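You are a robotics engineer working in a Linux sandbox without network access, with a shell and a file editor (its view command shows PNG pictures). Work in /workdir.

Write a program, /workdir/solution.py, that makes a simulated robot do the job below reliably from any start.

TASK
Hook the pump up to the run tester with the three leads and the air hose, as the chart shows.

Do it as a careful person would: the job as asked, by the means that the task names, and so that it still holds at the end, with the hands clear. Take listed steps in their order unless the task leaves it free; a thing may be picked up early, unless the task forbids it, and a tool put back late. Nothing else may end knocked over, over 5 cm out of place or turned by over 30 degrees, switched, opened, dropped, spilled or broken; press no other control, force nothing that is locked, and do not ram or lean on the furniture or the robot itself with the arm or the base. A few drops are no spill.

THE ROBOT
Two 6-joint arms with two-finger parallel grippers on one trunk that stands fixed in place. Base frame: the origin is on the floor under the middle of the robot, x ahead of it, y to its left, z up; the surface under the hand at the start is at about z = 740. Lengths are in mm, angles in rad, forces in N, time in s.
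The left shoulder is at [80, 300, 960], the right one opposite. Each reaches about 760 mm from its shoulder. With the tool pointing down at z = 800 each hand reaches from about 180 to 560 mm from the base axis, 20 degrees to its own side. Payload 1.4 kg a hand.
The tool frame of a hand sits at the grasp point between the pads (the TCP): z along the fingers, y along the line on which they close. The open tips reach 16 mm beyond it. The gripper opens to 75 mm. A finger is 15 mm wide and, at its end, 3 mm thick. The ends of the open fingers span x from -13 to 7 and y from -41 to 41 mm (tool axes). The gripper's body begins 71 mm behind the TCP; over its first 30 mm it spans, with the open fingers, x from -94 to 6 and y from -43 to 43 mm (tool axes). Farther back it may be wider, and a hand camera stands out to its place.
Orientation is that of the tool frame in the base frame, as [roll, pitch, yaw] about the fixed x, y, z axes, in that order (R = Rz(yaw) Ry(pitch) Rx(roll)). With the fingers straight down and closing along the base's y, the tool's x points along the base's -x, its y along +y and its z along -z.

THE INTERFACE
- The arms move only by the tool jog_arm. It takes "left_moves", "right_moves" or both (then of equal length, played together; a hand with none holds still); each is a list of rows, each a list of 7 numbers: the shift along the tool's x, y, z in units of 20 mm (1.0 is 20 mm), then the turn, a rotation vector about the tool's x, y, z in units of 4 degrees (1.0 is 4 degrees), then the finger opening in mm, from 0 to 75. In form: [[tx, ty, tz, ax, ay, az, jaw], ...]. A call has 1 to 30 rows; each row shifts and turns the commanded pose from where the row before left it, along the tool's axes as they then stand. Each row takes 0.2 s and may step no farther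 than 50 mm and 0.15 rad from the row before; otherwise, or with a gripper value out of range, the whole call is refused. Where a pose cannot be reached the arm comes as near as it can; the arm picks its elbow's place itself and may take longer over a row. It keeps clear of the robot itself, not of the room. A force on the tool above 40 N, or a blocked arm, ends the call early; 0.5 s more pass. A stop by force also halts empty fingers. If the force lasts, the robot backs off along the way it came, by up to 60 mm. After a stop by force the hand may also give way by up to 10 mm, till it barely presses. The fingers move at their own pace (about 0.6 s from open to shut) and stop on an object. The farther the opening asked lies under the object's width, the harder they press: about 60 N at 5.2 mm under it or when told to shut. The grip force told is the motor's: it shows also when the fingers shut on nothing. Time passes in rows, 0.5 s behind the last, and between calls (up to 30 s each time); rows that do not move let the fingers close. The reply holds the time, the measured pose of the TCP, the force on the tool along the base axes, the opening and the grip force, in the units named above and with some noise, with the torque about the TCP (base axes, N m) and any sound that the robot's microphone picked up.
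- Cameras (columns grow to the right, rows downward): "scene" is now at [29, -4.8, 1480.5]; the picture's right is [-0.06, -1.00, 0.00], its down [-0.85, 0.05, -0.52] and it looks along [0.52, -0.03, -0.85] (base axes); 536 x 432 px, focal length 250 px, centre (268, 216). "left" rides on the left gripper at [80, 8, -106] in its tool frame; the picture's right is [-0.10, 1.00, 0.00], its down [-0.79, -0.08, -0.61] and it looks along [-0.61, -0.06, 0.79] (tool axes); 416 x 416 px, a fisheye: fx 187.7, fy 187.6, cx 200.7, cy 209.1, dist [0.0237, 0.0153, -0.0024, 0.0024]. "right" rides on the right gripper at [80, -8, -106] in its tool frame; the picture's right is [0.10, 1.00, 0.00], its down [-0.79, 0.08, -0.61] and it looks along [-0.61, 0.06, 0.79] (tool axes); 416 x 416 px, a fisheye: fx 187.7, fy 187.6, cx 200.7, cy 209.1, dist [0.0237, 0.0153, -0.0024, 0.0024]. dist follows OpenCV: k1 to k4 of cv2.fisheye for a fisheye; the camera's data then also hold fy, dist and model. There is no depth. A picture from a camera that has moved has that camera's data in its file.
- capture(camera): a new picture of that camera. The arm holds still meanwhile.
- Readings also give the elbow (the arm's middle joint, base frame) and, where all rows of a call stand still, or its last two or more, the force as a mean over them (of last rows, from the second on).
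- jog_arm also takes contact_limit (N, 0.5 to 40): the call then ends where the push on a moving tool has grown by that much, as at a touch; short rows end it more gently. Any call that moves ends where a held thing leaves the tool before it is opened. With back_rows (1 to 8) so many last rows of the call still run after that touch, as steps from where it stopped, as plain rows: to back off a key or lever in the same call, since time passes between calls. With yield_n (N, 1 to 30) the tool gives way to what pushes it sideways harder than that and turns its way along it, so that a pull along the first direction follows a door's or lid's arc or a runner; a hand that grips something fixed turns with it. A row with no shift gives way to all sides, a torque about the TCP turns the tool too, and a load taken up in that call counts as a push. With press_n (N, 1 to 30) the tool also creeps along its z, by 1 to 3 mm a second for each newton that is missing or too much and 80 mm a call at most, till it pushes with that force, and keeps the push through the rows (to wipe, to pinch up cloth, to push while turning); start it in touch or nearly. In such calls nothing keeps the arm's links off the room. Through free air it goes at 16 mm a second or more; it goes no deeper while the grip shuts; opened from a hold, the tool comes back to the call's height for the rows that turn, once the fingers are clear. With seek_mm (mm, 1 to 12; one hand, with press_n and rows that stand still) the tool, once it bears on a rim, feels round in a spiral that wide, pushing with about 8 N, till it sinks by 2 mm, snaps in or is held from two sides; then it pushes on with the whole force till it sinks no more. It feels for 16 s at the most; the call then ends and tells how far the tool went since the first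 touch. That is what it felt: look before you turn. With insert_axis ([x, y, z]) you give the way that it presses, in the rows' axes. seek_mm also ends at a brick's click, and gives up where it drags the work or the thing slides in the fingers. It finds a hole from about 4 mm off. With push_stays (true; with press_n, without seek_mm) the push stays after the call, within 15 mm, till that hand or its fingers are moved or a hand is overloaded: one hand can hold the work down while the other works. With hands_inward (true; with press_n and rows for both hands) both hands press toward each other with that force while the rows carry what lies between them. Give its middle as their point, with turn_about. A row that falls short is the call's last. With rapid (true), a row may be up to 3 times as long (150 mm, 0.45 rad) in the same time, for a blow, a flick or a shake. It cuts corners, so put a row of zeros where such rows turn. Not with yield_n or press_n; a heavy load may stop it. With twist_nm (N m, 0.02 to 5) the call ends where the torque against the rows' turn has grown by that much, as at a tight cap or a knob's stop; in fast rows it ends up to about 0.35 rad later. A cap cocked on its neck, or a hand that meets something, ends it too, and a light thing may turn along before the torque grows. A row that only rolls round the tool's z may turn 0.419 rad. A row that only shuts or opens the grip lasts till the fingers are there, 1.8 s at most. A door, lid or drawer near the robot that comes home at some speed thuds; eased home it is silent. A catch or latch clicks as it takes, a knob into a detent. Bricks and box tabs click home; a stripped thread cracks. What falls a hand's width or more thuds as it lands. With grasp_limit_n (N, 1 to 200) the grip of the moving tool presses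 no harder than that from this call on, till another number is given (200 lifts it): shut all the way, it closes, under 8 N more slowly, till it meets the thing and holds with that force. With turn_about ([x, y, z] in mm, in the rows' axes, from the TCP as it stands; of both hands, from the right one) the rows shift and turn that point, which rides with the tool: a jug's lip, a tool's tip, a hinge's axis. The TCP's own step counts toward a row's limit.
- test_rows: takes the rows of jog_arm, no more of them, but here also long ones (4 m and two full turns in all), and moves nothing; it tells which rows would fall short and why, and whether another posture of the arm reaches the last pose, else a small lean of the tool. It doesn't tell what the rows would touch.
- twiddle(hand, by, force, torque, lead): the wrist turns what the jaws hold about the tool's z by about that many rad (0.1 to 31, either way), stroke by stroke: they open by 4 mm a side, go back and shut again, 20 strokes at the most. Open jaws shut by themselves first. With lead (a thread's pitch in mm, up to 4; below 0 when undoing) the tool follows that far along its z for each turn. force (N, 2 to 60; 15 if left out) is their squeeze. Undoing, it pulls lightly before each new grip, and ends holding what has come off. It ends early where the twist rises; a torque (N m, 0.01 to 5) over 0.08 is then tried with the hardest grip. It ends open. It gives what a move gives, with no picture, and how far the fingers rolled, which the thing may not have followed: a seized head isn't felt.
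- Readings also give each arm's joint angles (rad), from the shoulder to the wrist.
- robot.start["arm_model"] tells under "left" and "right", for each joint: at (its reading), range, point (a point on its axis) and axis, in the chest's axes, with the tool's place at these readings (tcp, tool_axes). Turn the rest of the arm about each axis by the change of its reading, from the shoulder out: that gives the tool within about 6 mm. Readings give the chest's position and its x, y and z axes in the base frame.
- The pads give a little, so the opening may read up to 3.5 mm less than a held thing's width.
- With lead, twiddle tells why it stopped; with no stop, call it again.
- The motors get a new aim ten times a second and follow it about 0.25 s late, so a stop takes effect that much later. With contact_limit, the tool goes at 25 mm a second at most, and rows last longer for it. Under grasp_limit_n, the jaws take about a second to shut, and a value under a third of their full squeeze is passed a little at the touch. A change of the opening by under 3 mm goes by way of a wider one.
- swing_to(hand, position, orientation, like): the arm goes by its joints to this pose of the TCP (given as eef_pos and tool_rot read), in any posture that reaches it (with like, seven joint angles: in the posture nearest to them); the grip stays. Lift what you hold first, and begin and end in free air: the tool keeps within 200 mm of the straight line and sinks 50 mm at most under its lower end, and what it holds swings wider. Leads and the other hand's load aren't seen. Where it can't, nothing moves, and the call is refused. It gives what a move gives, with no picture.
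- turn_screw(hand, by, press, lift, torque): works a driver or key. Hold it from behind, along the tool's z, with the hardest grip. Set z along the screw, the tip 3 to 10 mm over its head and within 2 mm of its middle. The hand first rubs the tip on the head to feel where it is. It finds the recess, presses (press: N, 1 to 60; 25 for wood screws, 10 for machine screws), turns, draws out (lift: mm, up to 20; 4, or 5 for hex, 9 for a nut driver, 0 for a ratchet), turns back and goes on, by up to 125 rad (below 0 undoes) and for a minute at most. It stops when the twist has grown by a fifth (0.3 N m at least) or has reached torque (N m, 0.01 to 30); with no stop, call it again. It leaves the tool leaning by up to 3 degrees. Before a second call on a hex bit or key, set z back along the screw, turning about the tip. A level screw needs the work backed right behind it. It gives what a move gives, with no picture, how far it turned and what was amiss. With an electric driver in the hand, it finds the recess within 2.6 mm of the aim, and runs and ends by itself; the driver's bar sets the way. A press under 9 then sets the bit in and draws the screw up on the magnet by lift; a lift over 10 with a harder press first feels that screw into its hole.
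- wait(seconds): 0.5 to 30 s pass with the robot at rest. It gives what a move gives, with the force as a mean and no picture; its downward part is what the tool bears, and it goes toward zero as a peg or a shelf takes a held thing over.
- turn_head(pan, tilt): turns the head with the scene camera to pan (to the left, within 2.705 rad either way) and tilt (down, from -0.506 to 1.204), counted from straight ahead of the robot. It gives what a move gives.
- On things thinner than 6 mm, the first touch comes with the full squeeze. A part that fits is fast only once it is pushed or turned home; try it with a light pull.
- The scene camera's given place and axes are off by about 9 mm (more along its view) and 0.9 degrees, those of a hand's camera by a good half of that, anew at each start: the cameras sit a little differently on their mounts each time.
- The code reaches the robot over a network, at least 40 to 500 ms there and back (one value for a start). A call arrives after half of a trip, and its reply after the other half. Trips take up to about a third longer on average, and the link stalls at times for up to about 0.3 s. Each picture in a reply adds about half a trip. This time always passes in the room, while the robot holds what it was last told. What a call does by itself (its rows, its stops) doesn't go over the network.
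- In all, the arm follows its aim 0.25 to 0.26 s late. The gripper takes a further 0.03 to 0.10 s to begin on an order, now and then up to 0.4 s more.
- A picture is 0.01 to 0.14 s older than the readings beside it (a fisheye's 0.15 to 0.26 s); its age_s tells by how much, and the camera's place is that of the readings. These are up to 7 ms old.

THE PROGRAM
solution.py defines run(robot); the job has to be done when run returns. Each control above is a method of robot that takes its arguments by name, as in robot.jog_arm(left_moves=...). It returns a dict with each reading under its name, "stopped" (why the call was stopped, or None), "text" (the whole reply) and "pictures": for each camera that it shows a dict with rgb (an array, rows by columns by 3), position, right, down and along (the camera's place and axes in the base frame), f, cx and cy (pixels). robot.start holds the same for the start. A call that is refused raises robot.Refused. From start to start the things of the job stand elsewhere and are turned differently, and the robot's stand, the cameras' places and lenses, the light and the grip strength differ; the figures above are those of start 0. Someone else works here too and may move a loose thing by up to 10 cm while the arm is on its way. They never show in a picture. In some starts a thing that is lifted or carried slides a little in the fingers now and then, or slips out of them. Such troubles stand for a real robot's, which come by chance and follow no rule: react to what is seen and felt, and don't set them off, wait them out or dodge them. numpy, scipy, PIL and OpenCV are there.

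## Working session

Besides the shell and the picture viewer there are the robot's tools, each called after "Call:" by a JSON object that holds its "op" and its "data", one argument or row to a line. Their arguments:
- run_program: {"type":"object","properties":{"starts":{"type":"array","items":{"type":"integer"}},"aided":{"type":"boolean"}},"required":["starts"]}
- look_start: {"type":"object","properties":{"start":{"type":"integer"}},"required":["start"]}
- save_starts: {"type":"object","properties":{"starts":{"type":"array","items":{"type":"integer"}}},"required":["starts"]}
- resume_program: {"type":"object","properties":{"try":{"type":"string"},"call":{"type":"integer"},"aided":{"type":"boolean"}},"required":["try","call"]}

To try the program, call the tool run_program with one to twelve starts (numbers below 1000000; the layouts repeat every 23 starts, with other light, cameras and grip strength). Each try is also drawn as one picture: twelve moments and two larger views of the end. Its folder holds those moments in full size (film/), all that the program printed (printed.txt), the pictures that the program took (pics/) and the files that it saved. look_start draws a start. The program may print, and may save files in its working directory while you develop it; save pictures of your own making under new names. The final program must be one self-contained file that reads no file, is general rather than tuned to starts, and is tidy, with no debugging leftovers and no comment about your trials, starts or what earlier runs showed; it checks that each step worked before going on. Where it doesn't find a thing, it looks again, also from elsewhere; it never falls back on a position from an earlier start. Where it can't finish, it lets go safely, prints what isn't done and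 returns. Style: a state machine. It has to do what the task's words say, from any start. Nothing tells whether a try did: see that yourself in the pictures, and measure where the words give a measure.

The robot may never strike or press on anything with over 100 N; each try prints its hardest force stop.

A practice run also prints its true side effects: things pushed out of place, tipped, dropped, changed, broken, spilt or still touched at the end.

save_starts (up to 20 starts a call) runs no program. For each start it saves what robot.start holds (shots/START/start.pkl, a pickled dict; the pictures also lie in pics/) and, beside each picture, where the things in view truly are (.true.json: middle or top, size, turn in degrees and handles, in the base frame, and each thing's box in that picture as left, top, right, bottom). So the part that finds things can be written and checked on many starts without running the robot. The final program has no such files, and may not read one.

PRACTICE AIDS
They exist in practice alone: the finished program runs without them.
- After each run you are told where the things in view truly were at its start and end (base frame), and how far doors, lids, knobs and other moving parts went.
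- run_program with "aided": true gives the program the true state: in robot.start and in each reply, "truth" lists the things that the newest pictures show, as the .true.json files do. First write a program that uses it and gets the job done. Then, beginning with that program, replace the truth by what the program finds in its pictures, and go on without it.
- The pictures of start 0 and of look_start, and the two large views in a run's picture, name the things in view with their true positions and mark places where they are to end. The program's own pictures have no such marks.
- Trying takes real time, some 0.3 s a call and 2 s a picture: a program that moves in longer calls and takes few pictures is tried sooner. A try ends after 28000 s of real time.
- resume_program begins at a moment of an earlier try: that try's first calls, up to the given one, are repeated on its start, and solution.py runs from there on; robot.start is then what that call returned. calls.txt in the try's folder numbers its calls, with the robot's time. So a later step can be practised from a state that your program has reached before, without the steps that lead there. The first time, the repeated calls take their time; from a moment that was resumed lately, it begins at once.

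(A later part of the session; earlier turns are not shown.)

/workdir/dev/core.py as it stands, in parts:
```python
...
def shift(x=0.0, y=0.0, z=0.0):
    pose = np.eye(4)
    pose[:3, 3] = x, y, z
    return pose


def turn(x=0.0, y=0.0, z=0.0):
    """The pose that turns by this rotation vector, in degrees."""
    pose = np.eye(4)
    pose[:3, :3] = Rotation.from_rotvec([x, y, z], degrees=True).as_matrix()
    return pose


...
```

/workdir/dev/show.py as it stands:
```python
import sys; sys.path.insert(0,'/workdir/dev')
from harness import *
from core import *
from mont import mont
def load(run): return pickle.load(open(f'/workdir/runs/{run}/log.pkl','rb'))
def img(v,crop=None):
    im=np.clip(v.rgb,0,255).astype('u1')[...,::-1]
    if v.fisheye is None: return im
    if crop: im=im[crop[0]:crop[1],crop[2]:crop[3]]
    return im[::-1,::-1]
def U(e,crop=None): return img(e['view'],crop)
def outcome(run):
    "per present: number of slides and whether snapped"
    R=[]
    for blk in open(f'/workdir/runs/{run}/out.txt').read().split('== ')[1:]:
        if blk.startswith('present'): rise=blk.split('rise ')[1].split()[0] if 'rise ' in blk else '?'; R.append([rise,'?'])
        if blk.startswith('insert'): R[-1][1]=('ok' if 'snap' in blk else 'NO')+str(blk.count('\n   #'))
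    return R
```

```bash
cd /workdir; cat src/b_geom.py
```

```text
# ---------------------------------------------------------------- geometry

def shift(x=0.0, y=0.0, z=0.0):
    pose = np.eye(4)
    pose[:3, 3] = x, y, z
    return pose


def turn(x=0.0, y=0.0, z=0.0):
    """The pose that turns by this rotation vector, in degrees."""
    pose = np.eye(4)
    pose[:3, :3] = Rotation.from_rotvec([x, y, z], degrees=True).as_matrix()
    return pose


def rotvec(pose):
    return Rotation.from_matrix(pose[..., :3, :3]).as_rotvec(degrees=True)


def inv(pose):
    return np.linalg.inv(pose)


def carry(pose, points):
    return np.asarray(points, float) @ np.swapaxes(pose[..., :3, :3], -1, -2) + (
        pose[..., None, :3, 3] if pose.ndim > 2 else pose[:3, 3])


def from_axes(axes, place):
    left, _, right = np.linalg.svd(np.array(axes, float).T)
    pose = shift(*place)
    pose[:3, :3] = left @ right
    return pose


def heading(pose):
    return np.degrees(np.arctan2(pose[1, 0], pose[0, 0]))


def distance(a, b):
    return np.linalg.norm(a[:3, 3] - b[:3, 3])


def hand(lean=0.0, roll=0.0):
    """Tool axes for fingers that lean toward x, rolled about x, camera behind."""
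    return turn(x=roll) @ turn(y=-lean) @ np.diag([-1.0, 1.0, -1.0, 1.0])


def line(a, b, step, least=0):
    """Poses on the straight way from a (left out) to b, at most step apart."""
    spin = rotvec(inv(a) @ b)
    count = int(max(distance(a, b) / step, np.linalg.norm(spin) / 6, least)) + 1
    return np.array([shift(*(b - a)[:3, 3] * part) @ a @ turn(*spin * part)
                     for part in np.arange(1, count + 1) / count])


def apart(poses, pose):
    """The distance of each pose from another one, seen from above."""
    return np.linalg.norm(poses[..., :2, 3] - pose[:2, 3], axis=-1)


def shaded(eyes, points, solids):
    """Whether a solid stands in each line of sight.  Solids are (frame, boxes)."""
    hit = False
    for frame, boxes in solids:
        start = carry(inv(frame), eyes)[..., None]
        ray = carry(inv(frame), points)[..., None] - start + 1e-9
        for box in np.reshape(boxes, (-1, 3, 2)):
            ends = (box - start) / ray
            hit = hit | (np.maximum(ends.min(-1).max(-1), 0) < np.minimum(ends.max(-1).min(-1), 1))
    return hit


class Chain:
    """Kinematics of one arm, for many postures at once."""
    JOINTS = [0, 1, 3, 4, 5, 6]

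    def __init__(self, model, chest):
        self.zero, self.limits, point, axis = (
            np.array(model[key], float)[self.JOINTS] for key in ('at', 'range', 'point', 'axis'))
        self.limits[2, 0] = 0.35  # a straighter elbow does not follow its orders
        self.point = point + chest
        self.axis = axis / np.linalg.norm(axis, axis=1, keepdims=True)
        self.skew = np.cross(np.eye(3), self.axis[:, None])
        self.tool = from_axes(model['tool_axes'], np.add(model['tcp'], chest))

    def links(self, angles):
        """Tool poses, and a point on each joint's axis and that axis."""
        change = (np.atleast_2d(angles) - self.zero)[..., None, None]
        steps = np.tile(np.eye(4), (len(change), 6, 1, 1))
        steps[..., :3, :3] += np.sin(change) * self.skew + (1 - np.cos(change)) * (self.skew @ self.skew)
        steps[..., :3, 3] = self.point - (steps[..., :3, :3] @ self.point[..., None])[..., 0]
        for joint in range(1, 6):
            steps[:, joint] = steps[:, joint - 1] @ steps[:, joint]
        points = (steps[..., :3, :3] @ self.point[..., None])[..., 0] + steps[..., :3, 3]
        axes = (steps[..., :3, :3] @ self.axis[..., None])[..., 0]
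        return steps[:, 5] @ self.tool, points, axes

    def forward(self, angles):
        poses = self.links(angles)[0]
        return poses if np.ndim(angles) > 1 else poses[0]

    def solve(self, poses, seed=None):
        """Joint angles for each pose, and whether they reach it."""
        wrist = carry(poses, [[0, 0, -166]])[:, 0] - self.point[0]
        angles = np.tile([0.0, 0.6, 1.4, 0.5, 1.57, 0.0], (len(poses), 1))
        angles[:, 0] = np.arctan2(wrist[:, 1], wrist[:, 0]) * self.axis[0, 2]
        if seed is not None:
            angles[:] = seed
        miss = np.full(len(poses), np.inf)
        busy = np.arange(len(poses))
        for _ in range(30):
            tool, points, axes = self.links(angles[busy])
            goal = poses[busy]
            error = np.hstack([goal[:, :3, 3] - tool[:, :3, 3],
                               150 * np.radians(rotvec(goal[:, :3, :3] @ tool[:, :3, :3].transpose(0, 2, 1)))])
            miss[busy] = np.linalg.norm(error, axis=1)
            slope = np.concatenate([np.cross(axes, tool[:, None, :3, 3] - points), 150 * axes], 2)
            step = np.linalg.solve(slope @ slope.transpose(0, 2, 1) + 10 * np.eye(6), slope @ error[..., None])[..., 0]
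            step /= np.maximum(1, np.abs(step).max(1, keepdims=True) / 0.5)
            angles[busy] = np.clip(angles[busy] + step, self.limits[:, 0] - 0.15, self.limits[:, 1] + 0.15)
            busy = busy[miss[busy] > 0.02]
            if not len(busy):
                break
        return angles, miss < 0.5

    def room(self, angles):
        """How far the joint nearest to its stop is from it."""
        return np.minimum(angles - self.limits[:, 0], self.limits[:, 1] - angles).min(-1)


# ------------------------------------------------------------------ cameras

class View:
    """A picture with its lens and the camera's pose."""

    def __init__(self, picture):
        self.rgb = picture['rgb'].astype(np.float32)
        self.pose = from_axes([picture[key] for key in ('right', 'down', 'along')], picture['position'])
        self.focal = np.array([picture['f'], picture.get('fy', picture['f'])])
        self.centre = np.array([picture['cx'], picture['cy']])
        self.fisheye = picture.get('dist')
        self.free = np.ones(self.rgb.shape[:2], np.float32)

    def image_of(self, local):
        """Pixels of points given in the camera's axes."""
        if self.fisheye is None:
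            return self.centre + self.focal * local[..., :2] / np.maximum(local[..., 2:], 1)
        radius = np.linalg.norm(local[..., :2], axis=-1, keepdims=True) + 1e-9
        angle = np.arctan2(radius, local[..., 2:])
        bent = angle * np.polyval([*self.fisheye[::-1], 1], angle ** 2)
        return self.centre + self.focal * local[..., :2] * bent / radius

    def pixels(self, points):
        return self.image_of(carry(inv(self.pose), points))

    def sample(self, image, points, blend=cv2.INTER_LINEAR):
        """What an image of this view shows at a 2D array of points."""
        return cv2.remap(image, self.pixels(points).astype(np.float32), None, blend)

    def pixel_size(self, point):
        return np.linalg.norm(point - self.pose[:3, 3]) / self.focal[0]


def blur(image, sigma):
    return cv2.GaussianBlur(image, (0, 0), sigma) if sigma > 0.2 else image


def gray(rgb):
    return rgb @ np.array([0.3, 0.59, 0.11], np.float32)
```

```bash
cd /workdir/dev; cat vw.py | head -40; python3 - <<'E'
import pickle,core
for r,lo,hi in (('027_start9',466,500),('027_start16',192,214),('027_start21',250,276),('027_start5',500,530)):
    L=pickle.load(open(f'../runs/{r}/log.pkl','rb'))
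    print(r,[(e['n'],e['who'],e['tag']) for e in L if lo<=e['n']<=hi])
E
```

```text
"vw.py run n1 n2 ... : ortho views with detections"
import sys; sys.path.insert(0,'/workdir/dev')
from show import *
def setup(e):
    v=e['view']; v.rgb=v.rgb.astype('f4'); v.free=v.free.astype('f4')
    P=make_panels()
    for p,q in zip(P,e['panels']): p.pose=q
    leads=make_leads(*P)
    for l,pl in zip(leads,e['plugged']): l.plugged={P[i] for i in pl}
    sol=[(p.pose,p.solids) for p in P]+[(l.socket(p),[(-38,0,-8,8,-8,8)]) for l in leads for p in l.plugged]
    return v,P,leads,sol,[l for l in leads if l.name==e['lead']][0]
def ortho(e,c,R=150,res=0.75,say=True,lead=None):
    v,P,leads,sol,own=setup(e); lead=leads[lead] if lead is not None else own
    g=Ground(v,np.subtract(c,300),np.add(c,300),leads,sol); D=g.plugs(lead)
    x,y=np.mgrid[c[0]+R:c[0]-R:-res,c[1]+R:c[1]-R:-res]
    im=v.sample(v.rgb,np.stack([x,y,0*x+747],-1),cv2.INTER_CUBIC)*g.balance
    im=(255*(np.clip(im,0,255)/255)**0.8).astype('u1')[...,::-1].copy()
    px=lambda p:(int((c[1]+R-p[1])/res),int((c[0]+R-p[0])/res))
    for s,p in D:
        a,b=carry(p,[[16,0,0],[28,0,0]]); cv2.arrowedLine(im,px(a),px(b),(255,255,255),1,tipLength=0.4); cv2.putText(im,'%.2f'%s,px(b),0,0.4,(255,255,255))
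    for s,p in D[:2]:
        for q in g.trail(lead,p): cv2.circle(im,px(q[:2,3]),1,(0,0,255),-1)
    if say: print(e['n'],e['tag'],e['who'],'eye',v.pose[:3,3].round(),[(round(s,2),pstr(p)) for s,p in D])
    return im
if __name__=='__main__':
    ims=[];labs=[]
    for a in sys.argv[1:]:
        if '_start' in a: L=load(a); continue
        f=a.split(','); e=min(L,key=lambda e:abs(e['n']-int(f[0])-0.1))
        if len(f)==1:
            im=U(e)
            if e['who']=='scene': im=cv2.resize(im[130:338,160:368],None,fx=2,fy=2,interpolation=cv2.INTER_CUBIC)
            ims.append(cv2.resize(im,(400,400)))
        else:
            R=int(f[3]) if len(f)>3 else 150; ims.append(ortho(e,(float(f[1]),float(f[2])),R,R/200))
        labs.append(f"{e['n']} {e['tag']} {e['who']}")
    mont(ims,3,'/workdir/v/a.png',1,labs)
027_start9 [(468, 'scene', 'survey'), (470, 'right', 'inspect'), (474, 'left', 'inspect'), (493, 'scene', 'survey'), (496, 'left', 'inspect')]
027_start16 [(198, 'scene', 'survey'), (200, 'left', 'inspect'), (212, 'scene', 'survey'), (214, 'left', 'inspect')]
027_start21 [(255, 'scene', 'survey'), (257, 'left', 'inspect'), (275, 'scene', 'survey')]
027_start5 [(505, 'scene', 'survey'), (508, 'left', 'inspect'), (529, 'scene', 'survey')]
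```

```bash
cd /workdir/dev; python3 vw.py 027_start9 468 474 493 027_start16 198 200 212 027_start21 255 257 275 >/dev/null
```

```text
(no output)
```

View /workdir/v/a.png

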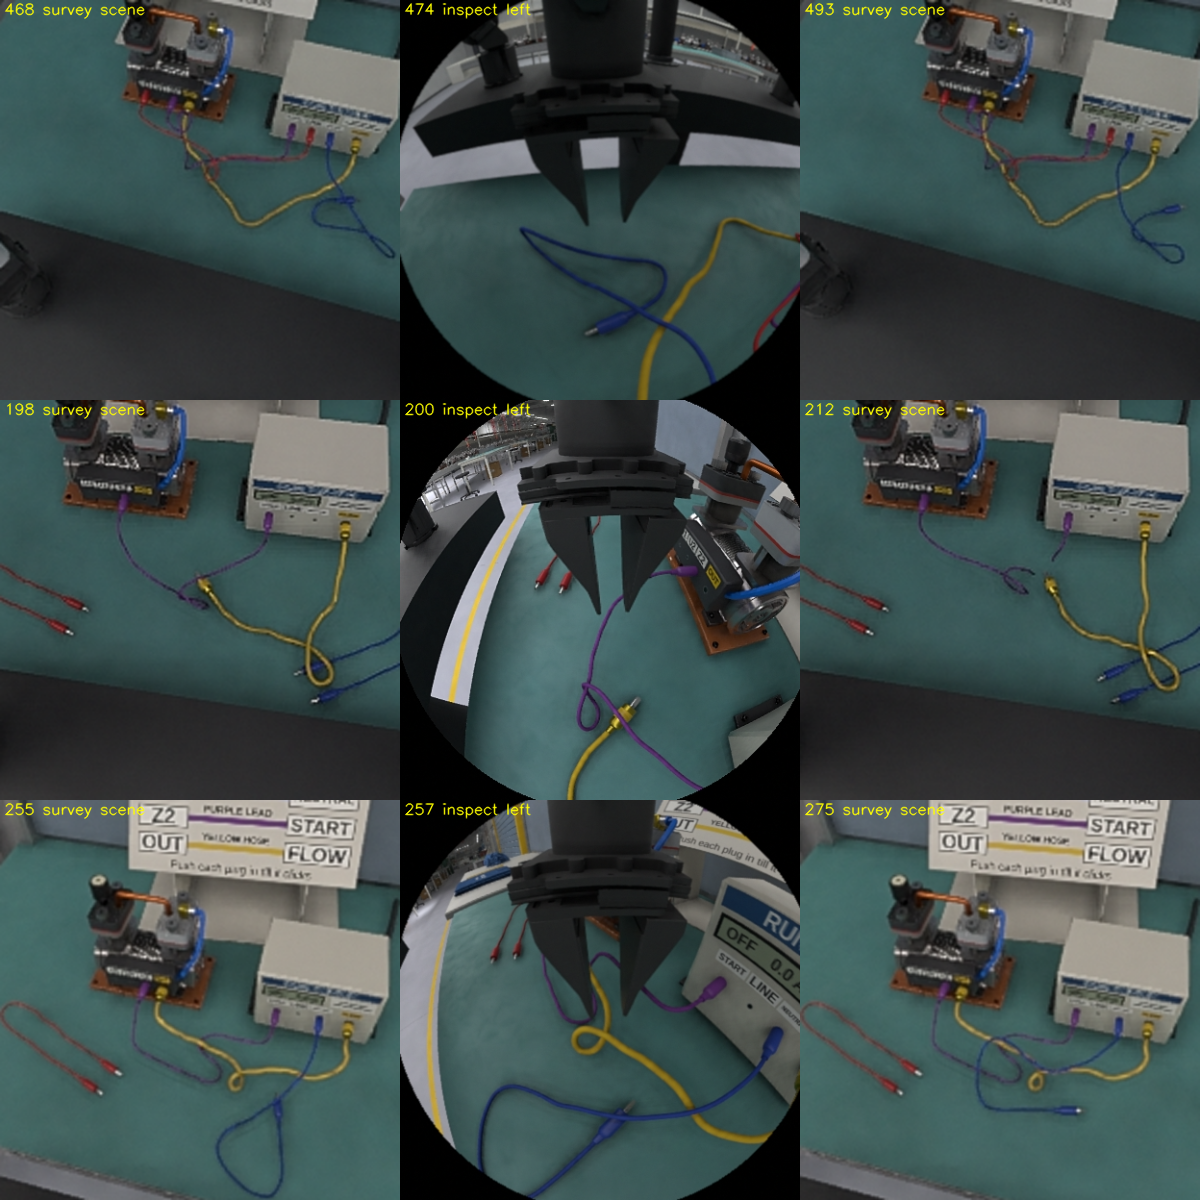

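```bash
cd /workdir/dev; python3 - <<'E'
import pickle,core
for r,lo,hi in (('027_start15',485,910),):
    L=pickle.load(open(f'../runs/{r}/log.pkl','rb'))
    print(r,[(e['n'],[ (t['centre'][:2],t.get('tilt')) for t in e['truth'] if t['name']=='pump' ],[np_ for np_ in [[round(x) for x in t['centre']] for t in e['truth'] if 'purple' in t['name'] and 'plug' in t['name']]]) for e in L if lo<=e['n']<=hi and e['who']=='scene'])
print([t['name'] for t in L[0]['truth']])
E
python3 vw.py 027_start15 55 75 115 506 552 556 570 577 614 >/dev/null
```

```text
027_start15 [(487, [], [[498, 334, 755], [398, 73, 746]]), (510, [], [[564, 308, 836], [392, -101, 746]]), (529, [], [[416, -118, 746]]), (556, [], [[564, 310, 836], [518, 215, 802]]), (562, [], [[518, 215, 802]]), (575, [], [[518, 215, 802]]), (582, [], [[518, 215, 802]]), (617, [], [[564, 309, 836], [332, 453, 746]]), (640, [], [[565, 309, 836], [519, 216, 802]]), (647, [], [[565, 309, 836], [519, 216, 802]]), (680, [], [[519, 216, 802]]), (713, [], [[519, 215, 802]]), (745, [], [[519, 215, 802]]), (776, [], [[519, 215, 802]]), (783, [], [[519, 215, 802]]), (815, [], [[519, 215, 802]]), (849, [], [[511, 219, 793]]), (880, [], [[555, 311, 834], [511, 219, 793]])]
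['red test lead', 'red plug', 'red plug', 'blue test lead', 'blue plug', 'blue plug', 'purple test lead', 'purple plug', 'purple plug', 'yellow air hose', 'hose plug', 'hose plug']
```

View /workdir/v/a.png

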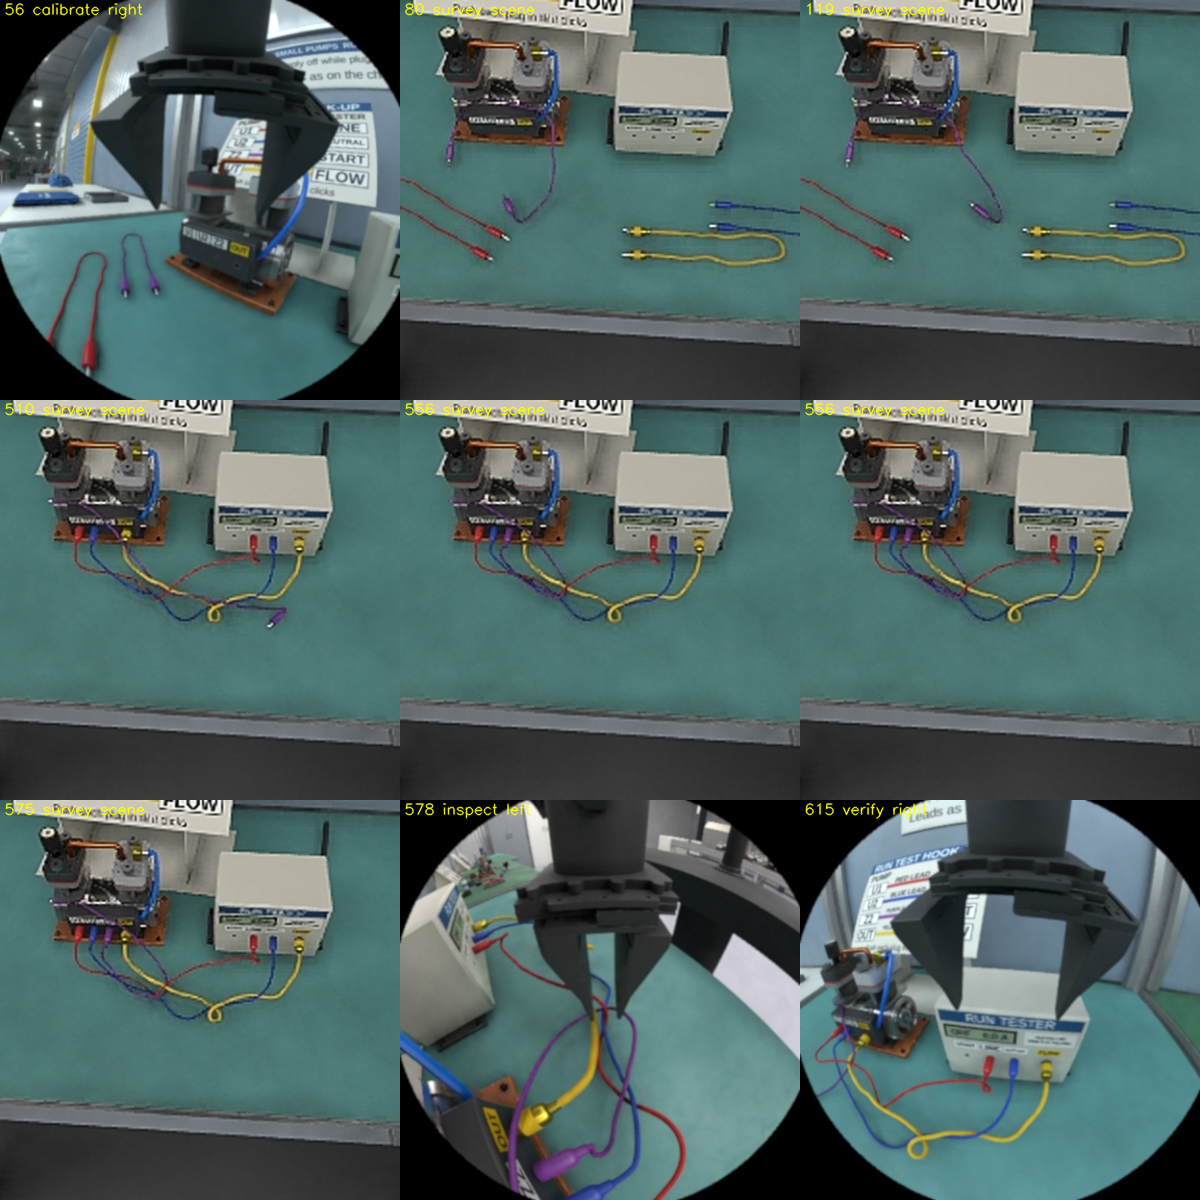

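```bash
cd /workdir/dev; cat > t61.py <<'E'
"commanded path of calls"
import sys,pickle,numpy as np
from core import *
np.set_printoptions(suppress=True,linewidth=220,precision=0)
run=sys.argv[1]; arm=sys.argv[2]; lo,hi=int(sys.argv[3]),int(sys.argv[4])
st,log=pickle.load(open(f'../runs/{run}/calls.pkl','rb'))
def P(r):
    T=shift(*r[arm+'_eef_pos']); T[:3,:3]=Rotation.from_euler('xyz',r[arm+'_tool_rot']).as_matrix(); return T
for n in range(lo,hi+1):
    k,kw,r=log[n-1]; rows=kw.get(arm+'_moves')
    if not rows: continue
    T=P(log[n-2][2]) if arm+'_eef_pos' in log[n-2][2] else P(log[n-3][2]); out=[]
    for i,w in enumerate(rows):
        T=T@shift(*np.array(w[:3])*20)@turn(*np.array(w[3:6])*4)
        if i%4==3 or i==len(rows)-1: out.append('(%.0f,%.0f,%.0f|%.0f)'%(*T[:3,3],np.degrees(np.arctan2(T[0,1]*-1,T[1,1]))))
    print(n,' '.join(out),'->',np.array(r[arm+'_eef_pos']),r[arm+'_force'])
E
python3 t61.py 027_start15 left 68 78; python3 t61.py 027_start22 left 468 480; grep -n "touch \[" ../runs/027_start5/out.txt | tail -22 | cut -c1-60 | paste - - ; cat ../src/c_panel.py | head -30
```

```text
68 (463,301,750|64) -> [468. 297. 761.] [-0.4, 0.3, 4.4]
69 (468,297,761|64) -> [469. 297. 760.] [-1.0, -0.6, 3.1]
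70 (486,316,778|65) (486,316,778|65) -> [482. 315. 768.] [-1.3, -1.0, -0.2]
71 (481,315,813|64) (481,315,813|64) -> [480. 315. 807.] [-0.6, -0.2, -0.3]
72 (443,317,885|64) (410,293,916|53) (390,255,908|30) (369,224,903|7) (349,199,900|-16) (332,177,901|-39) (317,155,903|-62) (311,143,905|-73) -> [313. 145. 907.] [0.6, 0.6, -1.2]
73 (299,120,912|-95) (283,91,918|-118) (323,87,847|-118) (348,92,791|-117) -> [342.  93. 790.] [-0.7, 0.4, -0.2]
74 (371,140,781|-118) (399,187,772|-118) (399,187,772|-118) -> [399. 186. 771.] [0.9, -0.9, -1.0]
75 (399,187,757|-118) (400,188,746|-118) -> [400. 187. 761.] [0.9, -0.4, 0.6]
76 (400,187,761|-118) -> [399. 189. 761.] [-0.5, -0.3, 0.8]
77 (397,190,812|-119) (397,190,812|-119) -> [398. 192. 806.] [0.1, 0.1, -0.2]
78 (360,223,871|-108) (365,286,890|-86) (356,347,908|-64) (336,402,926|-41) (306,450,943|-19) (269,490,961|3) (227,521,978|25) (205,533,987|36) -> [207. 532. 988.] [-0.2, -0.8, -0.9]
468 (435,91,796|-98) (433,89,782|-98) (432,88,775|-98) -> [433.  90. 776.] [0.3, -0.2, 1.4]
469 (435,91,796|-98) (433,89,782|-98) (432,88,775|-98) -> [432.  89. 772.] [-1.7, 1.1, 1.4]
470 (432,89,757|-98) (432,88,742|-98) -> [430.  90. 760.] [0.9, -0.2, 1.1]
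471 (426,87,746|-98) -> [430.  88. 758.] [2.8, -2.4, 5.0]
472 (430,88,758|-98) -> [430.  87. 759.] [-1.0, 1.2, 4.6]
473 (438,112,779|-98) (438,112,779|-98) -> [431. 105. 760.] [1.0, -2.0, 0.2]
474 (432,105,805|-99) (432,105,805|-99) -> [433. 109. 803.] [0.3, -1.1, -0.3]
475 (389,110,858|-98) (367,138,856|-75) (344,156,854|-52) (322,167,853|-28) (303,171,854|-5) (290,172,856|18) (282,172,859|41) (280,173,860|52) -> [430. 125. 872.] [0.6, -2.8, -2.3]
476 (430,125,872|44) -> [423. 127. 869.] [5.1, -3.6, -4.4]
477 (427,126,810|44) (430,125,765|44) -> [422. 127. 776.] [2.0, -1.9, 2.2]
478 (425,126,761|44) (427,126,745|44) (430,125,734|44) -> [440. 120. 763.] [1.2, 0.0, 1.7]
479 (435,122,748|43) (430,125,734|44) -> [442. 116. 760.] [-0.7, 0.1, 1.1]
480 (442,116,760|42) -> [444. 115. 762.] [-0.6, -0.3, 2.0]
588:  touch [-3.4  0.4 -1.2] [ 0.5  0.5 -0.3]	601:  touch [-0.1 -0.8  8.5] [-0.2 -0.3  0.1]
612:  touch [-0.6 -0.4 -0.2] [0.4 0.1 0.1]	619:  touch [-4.   0.2 -1.5] [ 0.7  0.5 -0.2]
631:  touch [ 0.3  1.3 12. ] [ 0.  -0.  -0.2]	642:  touch [-0.2  1.  -1.2] [0.1 0.4 0.2]
649:  touch [-2.9  0.5 -1.1] [ 0.8  0.2 -0.2]	661:  touch [ 1.6 -2.1  8.7] [-0.  -0.4 -0.3]
672:  touch [ 0.6  1.3 -1.3] [-0.1 -0.1 -0.1]	679:  touch [-0.   1.5 -0.8] [ 0.1  0.  -0.5]
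691:  touch [ 1.6 -2.9  7.2] [-0.2 -0.8 -0.1]	702:  touch [-0.5 -0.9 -0.3] [ 0.1  0.1 -0.3]
709:  touch [ 0.4  2.1 -1.1] [-0.1 -0.2 -0.4]	721:  touch [-1.1 -1.2  8.8] [-0.  -0.2 -0.2]
732:  touch [-1.   1.   0.2] [ 0.2  0.2 -0.2]	739:  touch [-0.7  2.  -0.6] [ 0.3  0.6 -0.4]
751:  touch [-2.1 -1.8 -1.1] [-0.3  0.5  0. ]	758:  touch [ 3.2 -4.7  3.6] [ 1.6  1.3 -0. ]
770:  touch [1.5 1.4 5.5] [-0.2 -0.4  0.1]	928:  touch [ 5.8 -7.8  7.6] [-0.1 -2.6  0.5]
938:  touch [2.3 0.7 2. ] [-0.6 -0.3  0.5]	945:  touch [-3.6  0.7  0.6] [ 0.4  0.5 -0.5]


# ------------------------------------------------------------------- panels

class Panel:
    """A front panel.  Its frame is that of its leftmost socket."""

    def __init__(self, face, left, top, sockets, height, solids):
        picture = cv2.imdecode(np.frombuffer(base64.b64decode(face), np.uint8), cv2.IMREAD_COLOR)
        self.rgb = picture[..., ::-1].astype(np.float32)
        self.left, self.top, self.sockets, self.height, self.solids = left, top, sockets, height, solids
        self.points = self.grid(1)
        self.middle = self.points.mean((0, 1))
        self.pose = None

    def grid(self, step, wide=0, high=0):
        rows, columns = self.rgb.shape[:2]
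        z, y = np.meshgrid(self.top - np.arange(-high, rows + high, step),
                           self.left - np.arange(-wide, columns + wide, step), indexing='ij')
        return np.stack([np.zeros_like(y), y, z], -1).astype(float)

    def search(self, view, guesses, wide, high):
        """The best match within wide and high of any guessed pose, and its score."""
        size = view.pixel_size(guesses[len(guesses) // 2][:3, 3])
        step = max(2, int(size))
        face = blur(self.rgb, 0.8 * size)[::step, ::step]
        points = self.grid(step, wide, high)
        best = -1, None
        for guess in guesses:
            scores = cv2.matchTemplate(view.sample(view.rgb, carry(guess, points)), face, cv2.TM_CCOEFF_NORMED)
```

```bash
cd /workdir; cat src/d_plugs.py; cut -c1-200 src/y_faces.py | grep -v "^ *'[A-Za-z0-9+/=]*'" | head -30
```

```text
# -------------------------------------------------------------------- leads

PIN = 14.0
MAT = np.array([65, 120, 115], np.float32)
MAT_HUE = np.array([-0.478, -0.043], np.float32)


@dataclass(eq=False)
class Lead:
    """A lead or hose: its hue beside the mat's, its plugs' outline and its two sockets."""
    name: str
    hue: tuple
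    outline: tuple
    labels: dict
    plugged: set = field(default_factory=set)
    phantoms: list = field(default_factory=list)
    setbacks: int = 0

    @property
    def radius(self):
        return max(self.outline[1])

    @property
    def thickness(self):
        return 2 * self.outline[1][-1]

    @property
    def wanting(self):
        return [panel for panel in self.labels if panel not in self.plugged]

    def socket(self, panel):
        return panel.pose @ shift(y=-panel.sockets[self.labels[panel]])

    def tint(self, hues):
        """From 0 to 1: how much of this lead's colour each pixel holds."""
        ratio = (hues[..., 0] + 1j * hues[..., 1]) / complex(*self.hue)
        share = np.clip(1.5 * ratio.real - 0.25, 0, 1) * np.clip(2.2 - np.abs(np.angle(ratio)) / 0.17, 0, 1)
        return share.astype(np.float32)


def make_leads(pump, tester):
    """The chart.  An outline is the radius at distances behind the shoulder."""
    banana = (0, 24, 28, 36, 38), (6.5, 6.5, 3, 3, 2)
    coupling = (0, 4, 5, 17, 18, 24, 27, 36), (6.5, 6.5, 8, 8, 6.5, 6.5, 4, 3.5)
    return [Lead('red lead', (1.35, 0.07), banana, {pump: 'U1', tester: 'LINE'}),
            Lead('blue lead', (0.19, 0.76), banana, {pump: 'U2', tester: 'NEUTRAL'}),
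            Lead('purple lead', (0.68, 0.6), banana, {pump: 'Z2', tester: 'START'}),
            Lead('air hose', (0.41, -0.72), coupling, {pump: 'OUT', tester: 'FLOW'})]


def hues_of(rgb):
    """Each pixel's colour, less its brightness, counted from the mat's."""
    return (rgb[..., [0, 2]] - rgb[..., 1:2]) / (rgb.mean(-1, keepdims=True) + 15) - MAT_HUE


def corners(box):
    return np.array(list(product(*np.reshape(box, (3, 2)))), float)


def filled(vertices):
    """Points on all the lines between the corners of a convex part."""
    first, second = np.triu_indices(len(vertices), 1)
    part = np.array([0.25, 0.5, 0.75])[:, None, None]
    points = np.vstack([vertices, *(vertices[first] * part + vertices[second] * (1 - part))])
    return points[np.sort(np.unique(np.round(points / 12), axis=0, return_index=True)[1])]


def blot(mask, pixels):
    cv2.fillConvexPoly(mask, cv2.convexHull(pixels.round().astype(np.int32)), 0)


class Ground:
    """A piece of the table as a view shows it, seen from above at 1 px a mm."""

    def __init__(self, view, low, high, leads, solids):
        self.view, self.low = view, np.round(low)
        y, x = np.mgrid[0:int(high[1] - low[1]), 0:int(high[0] - low[0])]
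        points = np.stack([x + self.low[0], y + self.low[1], np.full(x.shape, TABLE + 7)], -1)
        rgb = np.maximum(view.sample(view.rgb, points, cv2.INTER_CUBIC), 0)
        self.seen = view.sample(view.free, points) > 0.99
        green = self.seen & (rgb[..., 1] > 1.3 * rgb[..., 0]) & (np.abs(rgb[..., 2] / (rgb[..., 1] + 1) - 0.96) < 0.2)
        self.balance = MAT / np.median(rgb[green], 0) if green.sum() > 500 else np.ones(3, np.float32)
        rgb *= self.balance
        hues = hues_of(rgb)
        self.tints = {lead: lead.tint(hues) for lead in leads}
        self.cables = np.max(list(self.tints.values()), 0)
        self.thin = {lead: cv2.morphologyEx(tint, cv2.MORPH_TOPHAT, cv2.getStructuringElement(
            cv2.MORPH_ELLIPSE, (int(lead.thickness + 4) | 1,) * 2)) for lead, tint in self.tints.items()}
        self.metal = np.clip((rgb.min(2) - 75) / 50, 0, 1)
        self.things = (blur(np.linalg.norm(hues, axis=2), 1) > 0.17).astype(np.float32)
        hidden = shaded(view.pose[:3, 3], points[::3, ::3], solids)
        self.open = blur(cv2.resize(1 - hidden.astype(np.float32), x.shape[::-1]), 7)
        self.open *= blur(green.astype(np.float32), 12) > 0.1

    def at(self, image, points, beyond=0.0):
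        """What a map holds at a 2D array of points."""
        return cv2.remap(image, (points[..., :2] - self.low).astype(np.float32), None, cv2.INTER_LINEAR,
                         borderValue=beyond)

    def space(self, lead=None):
        """The distance from the nearest thing, leaving out a lead."""
        taken = self.things > 0.5
        if lead:
            taken &= cv2.dilate(self.tints[lead], np.ones((9, 9))) < 0.2
        return cv2.distanceTransform((~taken & self.seen).astype(np.uint8), cv2.DIST_L2, 5)

    def crowding(self, handle, width, opening):
        """From 0 to 1: how much cable lies where the fingertips would come down and close."""
        near = width / 2 + 1.5 + self.view.pixel_size(handle[:3, 3])
        along, across = np.mgrid[-26:-2:2, near:max(near, opening / 2 + 4) + 0.1:1]
        shares = [self.at(self.cables, carry(handle, np.stack([along, side * across, 0 * along], -1))).mean()
                  for side in (1, -1)]
        return min(1.0, 3 * max(shares))

    def plugs(self, lead):
        """The lead's plugs that lie here, as (score, pose), the best first."""
        smooth = blur(self.tints[lead], 4.5)
        peaks = (smooth == cv2.dilate(smooth, np.ones((15, 15)))) & (smooth > 0.33) & (self.open > 0.25)
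        crossed = np.max([thin for other, thin in self.thin.items() if other is not lead], 0)
        found = [self.fit_plug(lead, self.low + [column, row], crossed)
                 for row, column in sorted(np.argwhere(peaks), key=lambda peak: -smooth[tuple(peak)])[:14]]
        kept = []
        for score, pose in sorted(found, key=lambda plug: -plug[0]):
            if score > 0.45 and all(distance(pose @ shift(-12), other @ shift(-12)) > 11 for _, other in kept):
                kept.append((score, pose))
        return kept

    def loose_plugs(self, lead):
        """The likeliest plugs, as many as the lead has loose, less those that a close look has ruled out."""
        return [pose for score, pose in self.plugs(lead)
                if score > 0.6 and all(distance(pose, phantom) > 25 for phantom in lead.phantoms)][:len(lead.wanting)]

    def fit_plug(self, lead, middle, crossed):
        """The best match of a plug near a place; a misfit counts less where a cable plainly crosses."""
        size = self.view.pixel_size(np.r_[middle, TABLE])
        least = self.tints[lead] * self.seen
        most = np.where(self.seen, least - np.float32(max(0, 0.75 - size / 4)) * self.thin[lead], 0.6)
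        across, along = np.mgrid[-12:12.1:1.5, -42:16.1:1.5]
        soft = np.hypot(0.55 * size, 0.5) / 1.5
        radius = np.interp(-along, *lead.outline)
        body = blur(np.clip((radius - np.abs(across)) / 1.5 + 0.5, 0, 1) * np.clip(0.5 - along / 1.5, 0, 1), soft).ravel()
        pin = blur(((np.abs(across) < 2.5) & (along > 1) & (along < PIN)).astype(float), soft).ravel()
        pin = pin / pin.sum() - (along.ravel() > 0) / (along > 0).sum()
        weights = np.where((np.abs(across) > lead.radius + 1) | (along < -36), 0.45, 1 + (along > 2)).ravel()
        local = (along + 12 + 1j * across).ravel()
        place, angle = complex(*middle), 0.0
        for reach, angles in ((5, np.arange(0, 360, 15)), (2.4, np.arange(-9, 10, 3)), (0.8, np.arange(-3, 4))):
            steps = np.linspace(-reach, reach, 5)
            places, angles = (a.ravel() for a in np.meshgrid(place + (steps + 1j * steps[:, None]), angle + angles))
            points = places[:, None] + np.exp(1j * np.radians(angles))[:, None] * local
            points = np.stack([points.real, points.imag], -1)
            misfit = (np.maximum(body - self.at(least, points), 0) ** 2 * (1 - 0.7 * self.at(crossed, points))
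                      + np.maximum(self.at(most, points, 0.6) - body, 0) ** 2)
            scores = (0.85 - misfit @ weights / (body ** 2 @ weights)
                      + np.clip(self.at(self.metal, points) @ pin, 0, 0.5) * 0.5)
            best = scores.argmax()
            place, angle = places[best], angles[best]
        return scores[best], shift(place.real, place.imag, TABLE + lead.radius) @ turn(z=angle) @ shift(12)

    def trail(self, lead, plug):
        """Points along the cable that leaves a plug, as far as it can be followed."""
        tint, bends = np.minimum(blur(self.tints[lead], 1.2), 0.4), np.arange(-24, 25, 3)
        turns, ahead = np.array([turn(z=bend) for bend in bends]), np.outer(np.arange(4, 25, 3), [-1, 0, 0])
        poses, lost = [plug @ shift(-32)], 0
        while len(poses) < 32 and lost < 3:
            shares = self.at(tint, carry(poses[-1] @ turns, ahead)).mean(1)
            best = (shares - 0.002 * np.abs(bends)).argmax()
            poses.append(poses[-1] @ turns[best] @ shift(-8))
            lost = lost + 1 if shares[best] < 0.08 else 0
        return np.array(poses)

    def strands(self, lead):
        """Handles along the lead's cable: poses like those of a plug lying in its place."""
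        tint = blur(self.tints[lead], 1.5) * (self.open > 0.9)
        down, across = np.gradient(tint)
        double = blur(across ** 2 - down ** 2, 6) + 2j * blur(across * down, 6)
        straight = np.abs(double) > 0.6 * blur(across ** 2 + down ** 2, 6)
        middles = np.argwhere((tint > 0.25) & straight & (tint >= cv2.dilate(tint, np.ones((3, 3))) - 0.03))
        kept = []
        for row, column in sorted(middles, key=lambda middle: -tint[tuple(middle)]):
            if all(np.hypot(row - other[0], column - other[1]) > 22 for other in kept):
                kept.append((row, column))
        return [shift(*self.low + [column, row], TABLE + lead.thickness / 2)
                @ turn(z=np.angle(double[row, column], deg=True) / 2 + 90) @ shift(12) for row, column in kept]


def dip(pitch):
    """The pose that turns a plug pin down about its middle."""
    return shift(-12) @ turn(y=pitch) @ shift(12)


def seat_of(view, balance, lead, plug):
    """How a held plug lies off its expected pose, by its outline from behind; None if it is not there."""
    z, y = np.mgrid[20:-20:-0.25, 15:-15:-0.25]
    rgb = view.sample(view.rgb, carry(plug, np.stack([0 * z - 12, y, z], -1)), cv2.INTER_CUBIC)
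    rgb, core = np.maximum(rgb, 0) * balance, np.hypot(y, z + 1) < 6
    if lead.tint(hues_of(rgb))[core].mean() < 0.3:
        return None
    colour = np.add(lead.hue, MAT_HUE)
    share = (rgb[..., [0, 2]] - rgb[..., 1:2]) @ colour / (colour @ colour) / (rgb.mean(-1) + 40)
    share = np.clip(share / max(np.percentile(share[core], 30), 0.1), 0, 1).astype(np.float32)
    eye = (inv(plug) @ view.pose)[:3, 3]
    z, y, along = z[24:-24, 12:-12, None], y[24:-24, 12:-12, None], np.arange(0, 30, 2)
    best = -1, None
    for pitch in range(-16, 23, 2):
        sights = carry(dip(pitch), np.outer(along, [-1, 0, 0])) - eye
        scales = (-12 - eye[0]) / sights[:, 0]
        discs = eye + sights * scales[:, None]
        outline = (np.interp(along, *lead.outline) * scales - np.hypot(y - discs[:, 1], z - discs[:, 2])).max(-1)
        for inside in (outline - 0.4, outline, outline + 0.4):
            edge = inside * np.exp(-inside ** 2)
            edge = np.where(edge > 0, edge / edge[edge > 0].sum(), -edge / edge[edge < 0].sum())
            _, score, _, (_, row) = cv2.minMaxLoc(cv2.matchTemplate(share, edge.astype(np.float32), cv2.TM_CCORR))
            score -= 0.07 * (pitch != 0)
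            if score > best[0]:
                best = score, shift(z=6 - row / 4) @ dip(pitch)
    return best[1]


# --------------------------------------------- the two front panels, 1 px a mm

PUMP_FACE = """
/9j/4AAQSkZJRgABAQAAAQABAAD/2wBDAAYEBQYFBAYGBQYHBwYIChAKCgkJChQODwwQFxQYGBcUFhYaHSUfGhsjHBYWICwgIyYnKSopGR8tMC0oMCUo
KSj/2wBDAQcHBwoIChMKChMoGhYaKCgoKCgoKCgoKCgoKCgoKCgoKCgoKCgoKCgoKCgoKCgoKCgoKCgoKCgoKCgoKCgoKCj/wAARCAAwAH8DASIAAhEB
AxEB/8QAHAAAAQUBAQEAAAAAAAAAAAAABQABAgMGBAcI/8QAMxAAAQMEAQMCBQMBCQAAAAAAAQIDBAAFBhESEyExB1EUFkFhkxVVcSIXMjVSY4GhscH/
xAAaAQEAAgMBAAAAAAAAAAAAAAAAAgMBBAUG/8QAIxEAAgIBAwMFAAAAAAAAAAAAAAECEQMEEzEFElIUMlGRsf/aAAwDAQACEQMRAD8AyPp9ZpGW5H+m
LuLkUdNTnUCeXj6arc2701jzrxcrZHyWV8Tb+PW3GGv6hsaPKgHoASfUAkjywv8A8r0gTF4nn+SS7lAnORbkhpUd2Owp0KKUkFJ14NSKmzAPYxZ2LK9c
3sqmpYaeWxwEPa1KT50AfH3o8z6WCTYRdIuRyFMqY66AqOASOOxvvXbFaftPpVdGbjAlpnXRchcdhEdTi08z2CtD+n/ethicxMr06Q0GZLLsaF0XUvsq
bIUEd9bHegs8qawdlrCo2R3PIJTLLqUlTbccLIJOh9aIXX05iWt+1sysmmBdyXwZ1GBG9b79+1aKRbJd39CokaAyt6SGUOBtI7q4q2QPvqlPuDmVX/FP
062XJCLW4ZEtUiOpsI0nXEb8n+KCzDwcYtU27s29GRXRvruKZYfdg8WnVjyEq33olM9M3Y+WwLKL88UyY63i6WhtPE+NUfsl2GSZmzOv8O5RUxXyi3Qk
w1htB8dRata3WouwV/arYux7wX/+xSxZ5lkWDxMfeWibeb0tCUdRTrMDm2kfdW64X8bsrMGDKTkN1f8AjEF1ppqAVL4Dyoj6Ct96i30y8hYx6WzcWrKg
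B2Y6xGWvr/UNggePeqsyy8ORbfbrDCmxYklstuzRBWVMtDsUpGt7NLABiemUW446q8W7Jn345ZU6jbAG9A9jXnGIW97IbuuE7OWwlKCorCd+K+krCzAj
YAtm0IkJhtRnEpMhsoWTo7JBr539MGFSchmR0nipyO4kK9ia1Ndklj08pxdNFmFKU0mG2MStkh9TLeUcnU72OA768696scwqA1HZfXkqg09vpq6f97Xt
RcWW5zINstq7emKYaiVSeQ0oaPjXfvVtrtV0LloiyYXRat61KU8VghY+mhXlH1HUc7v4dHZh4mbRi0CTGkqt+RrkOMoKykN+1ZzHn1uFwPOFQB13r1W3
25+BZ76H2gjqrcWgjXdJFeQ2EaQ9v/NXe6DrsmaU++VpGnrMSilSB9uuMy2SfiLdJdjP61zbVo6oocyyU+b5P/MaAnzS1s6Hmuyawe+c8l3/AI7cPzKq
LmYZG42pC75PUhQ0QXj3FB3GHG08lpGvB0Qdfz7VVQBmJlN/hx0MRbxOZZQNJQh0gAfarTmWS/vtw/MqgNTaZW6CUAaHkk6H/NAG/nLJSO99uH5jXOvJ
b45Mblru0xUltJSh0unkkHyAaErSUKKVAgjsQaagD4zLJQdi+3D8xpDMslG9Xy4d/wDWNAANnQHc1a4w42nkoDXg6IOv5oAuvLchcQpC71OUhQ0QXToi
hcOXIhPdaI+4y7ojmg6Nc+6VYcVJU0ZTrgKfMN5/dJf5DT/MF5/c5X5DQ1tBWrQIGhsk/QUyCy9yEeQl1aRtSQCDVPpcPgvoluS+Qgu/XZxBSu4yilQ0
R1D3FW2RZShY35NCK7Leso5aG91ZDHDH7FRFyb5OSpNOFt1CwNlJ3o1A0qmYJtoYj/EKYLqlyCCrn4T332qFKmoB6k4hmTGSxJLiUpXzBR7/AHqFKgLX
3A67yA0NADf2GqqpUqAm0stuoWBspO6dAYYEgsdUqfO1cz2T332qulQD0qanoCxlSRzQvfBxJSSPp96ogQG7e6p4yEunRCUpHv71OlugoVdkFIUFb81x
11wVpTvlsfejB//Z"""

TESTER_FACE = """
/9j/4AAQSkZJRgABAQAAAQABAAD/2wBDAAYEBQYFBAYGBQYHBwYIChAKCgkJChQODwwQFxQYGBcUFhYaHSUfGhsjHBYWICwgIyYnKSopGR8tMC0oMCUo
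KSj/2wBDAQcHBwoIChMKChMoGhYaKCgoKCgoKCgoKCgoKCgoKCgoKCgoKCgoKCgoKCgoKCgoKCgoKCgoKCgoKCgoKCgoKCj/wAARCABlALwDASIAAhEB
AxEB/8QAGwAAAQUBAQAAAAAAAAAAAAAAAAECBAUGBwP/xABGEAABAwMBBAMKCwYGAwAAAAABAgMEAAURBhITITEHUZEUFRYiMkFVYXGTFyMzQlJTcoGS
sdElNUNFVMEkJmJzoeEnNFb/xAAZAQEBAQEBAQAAAAAAAAAAAAAAAQIDBAX/xAAmEQACAgEEAwEAAQUAAAAAAAAAAQIRAxITIVEEFDFSQQUVMkKR/9oA
```

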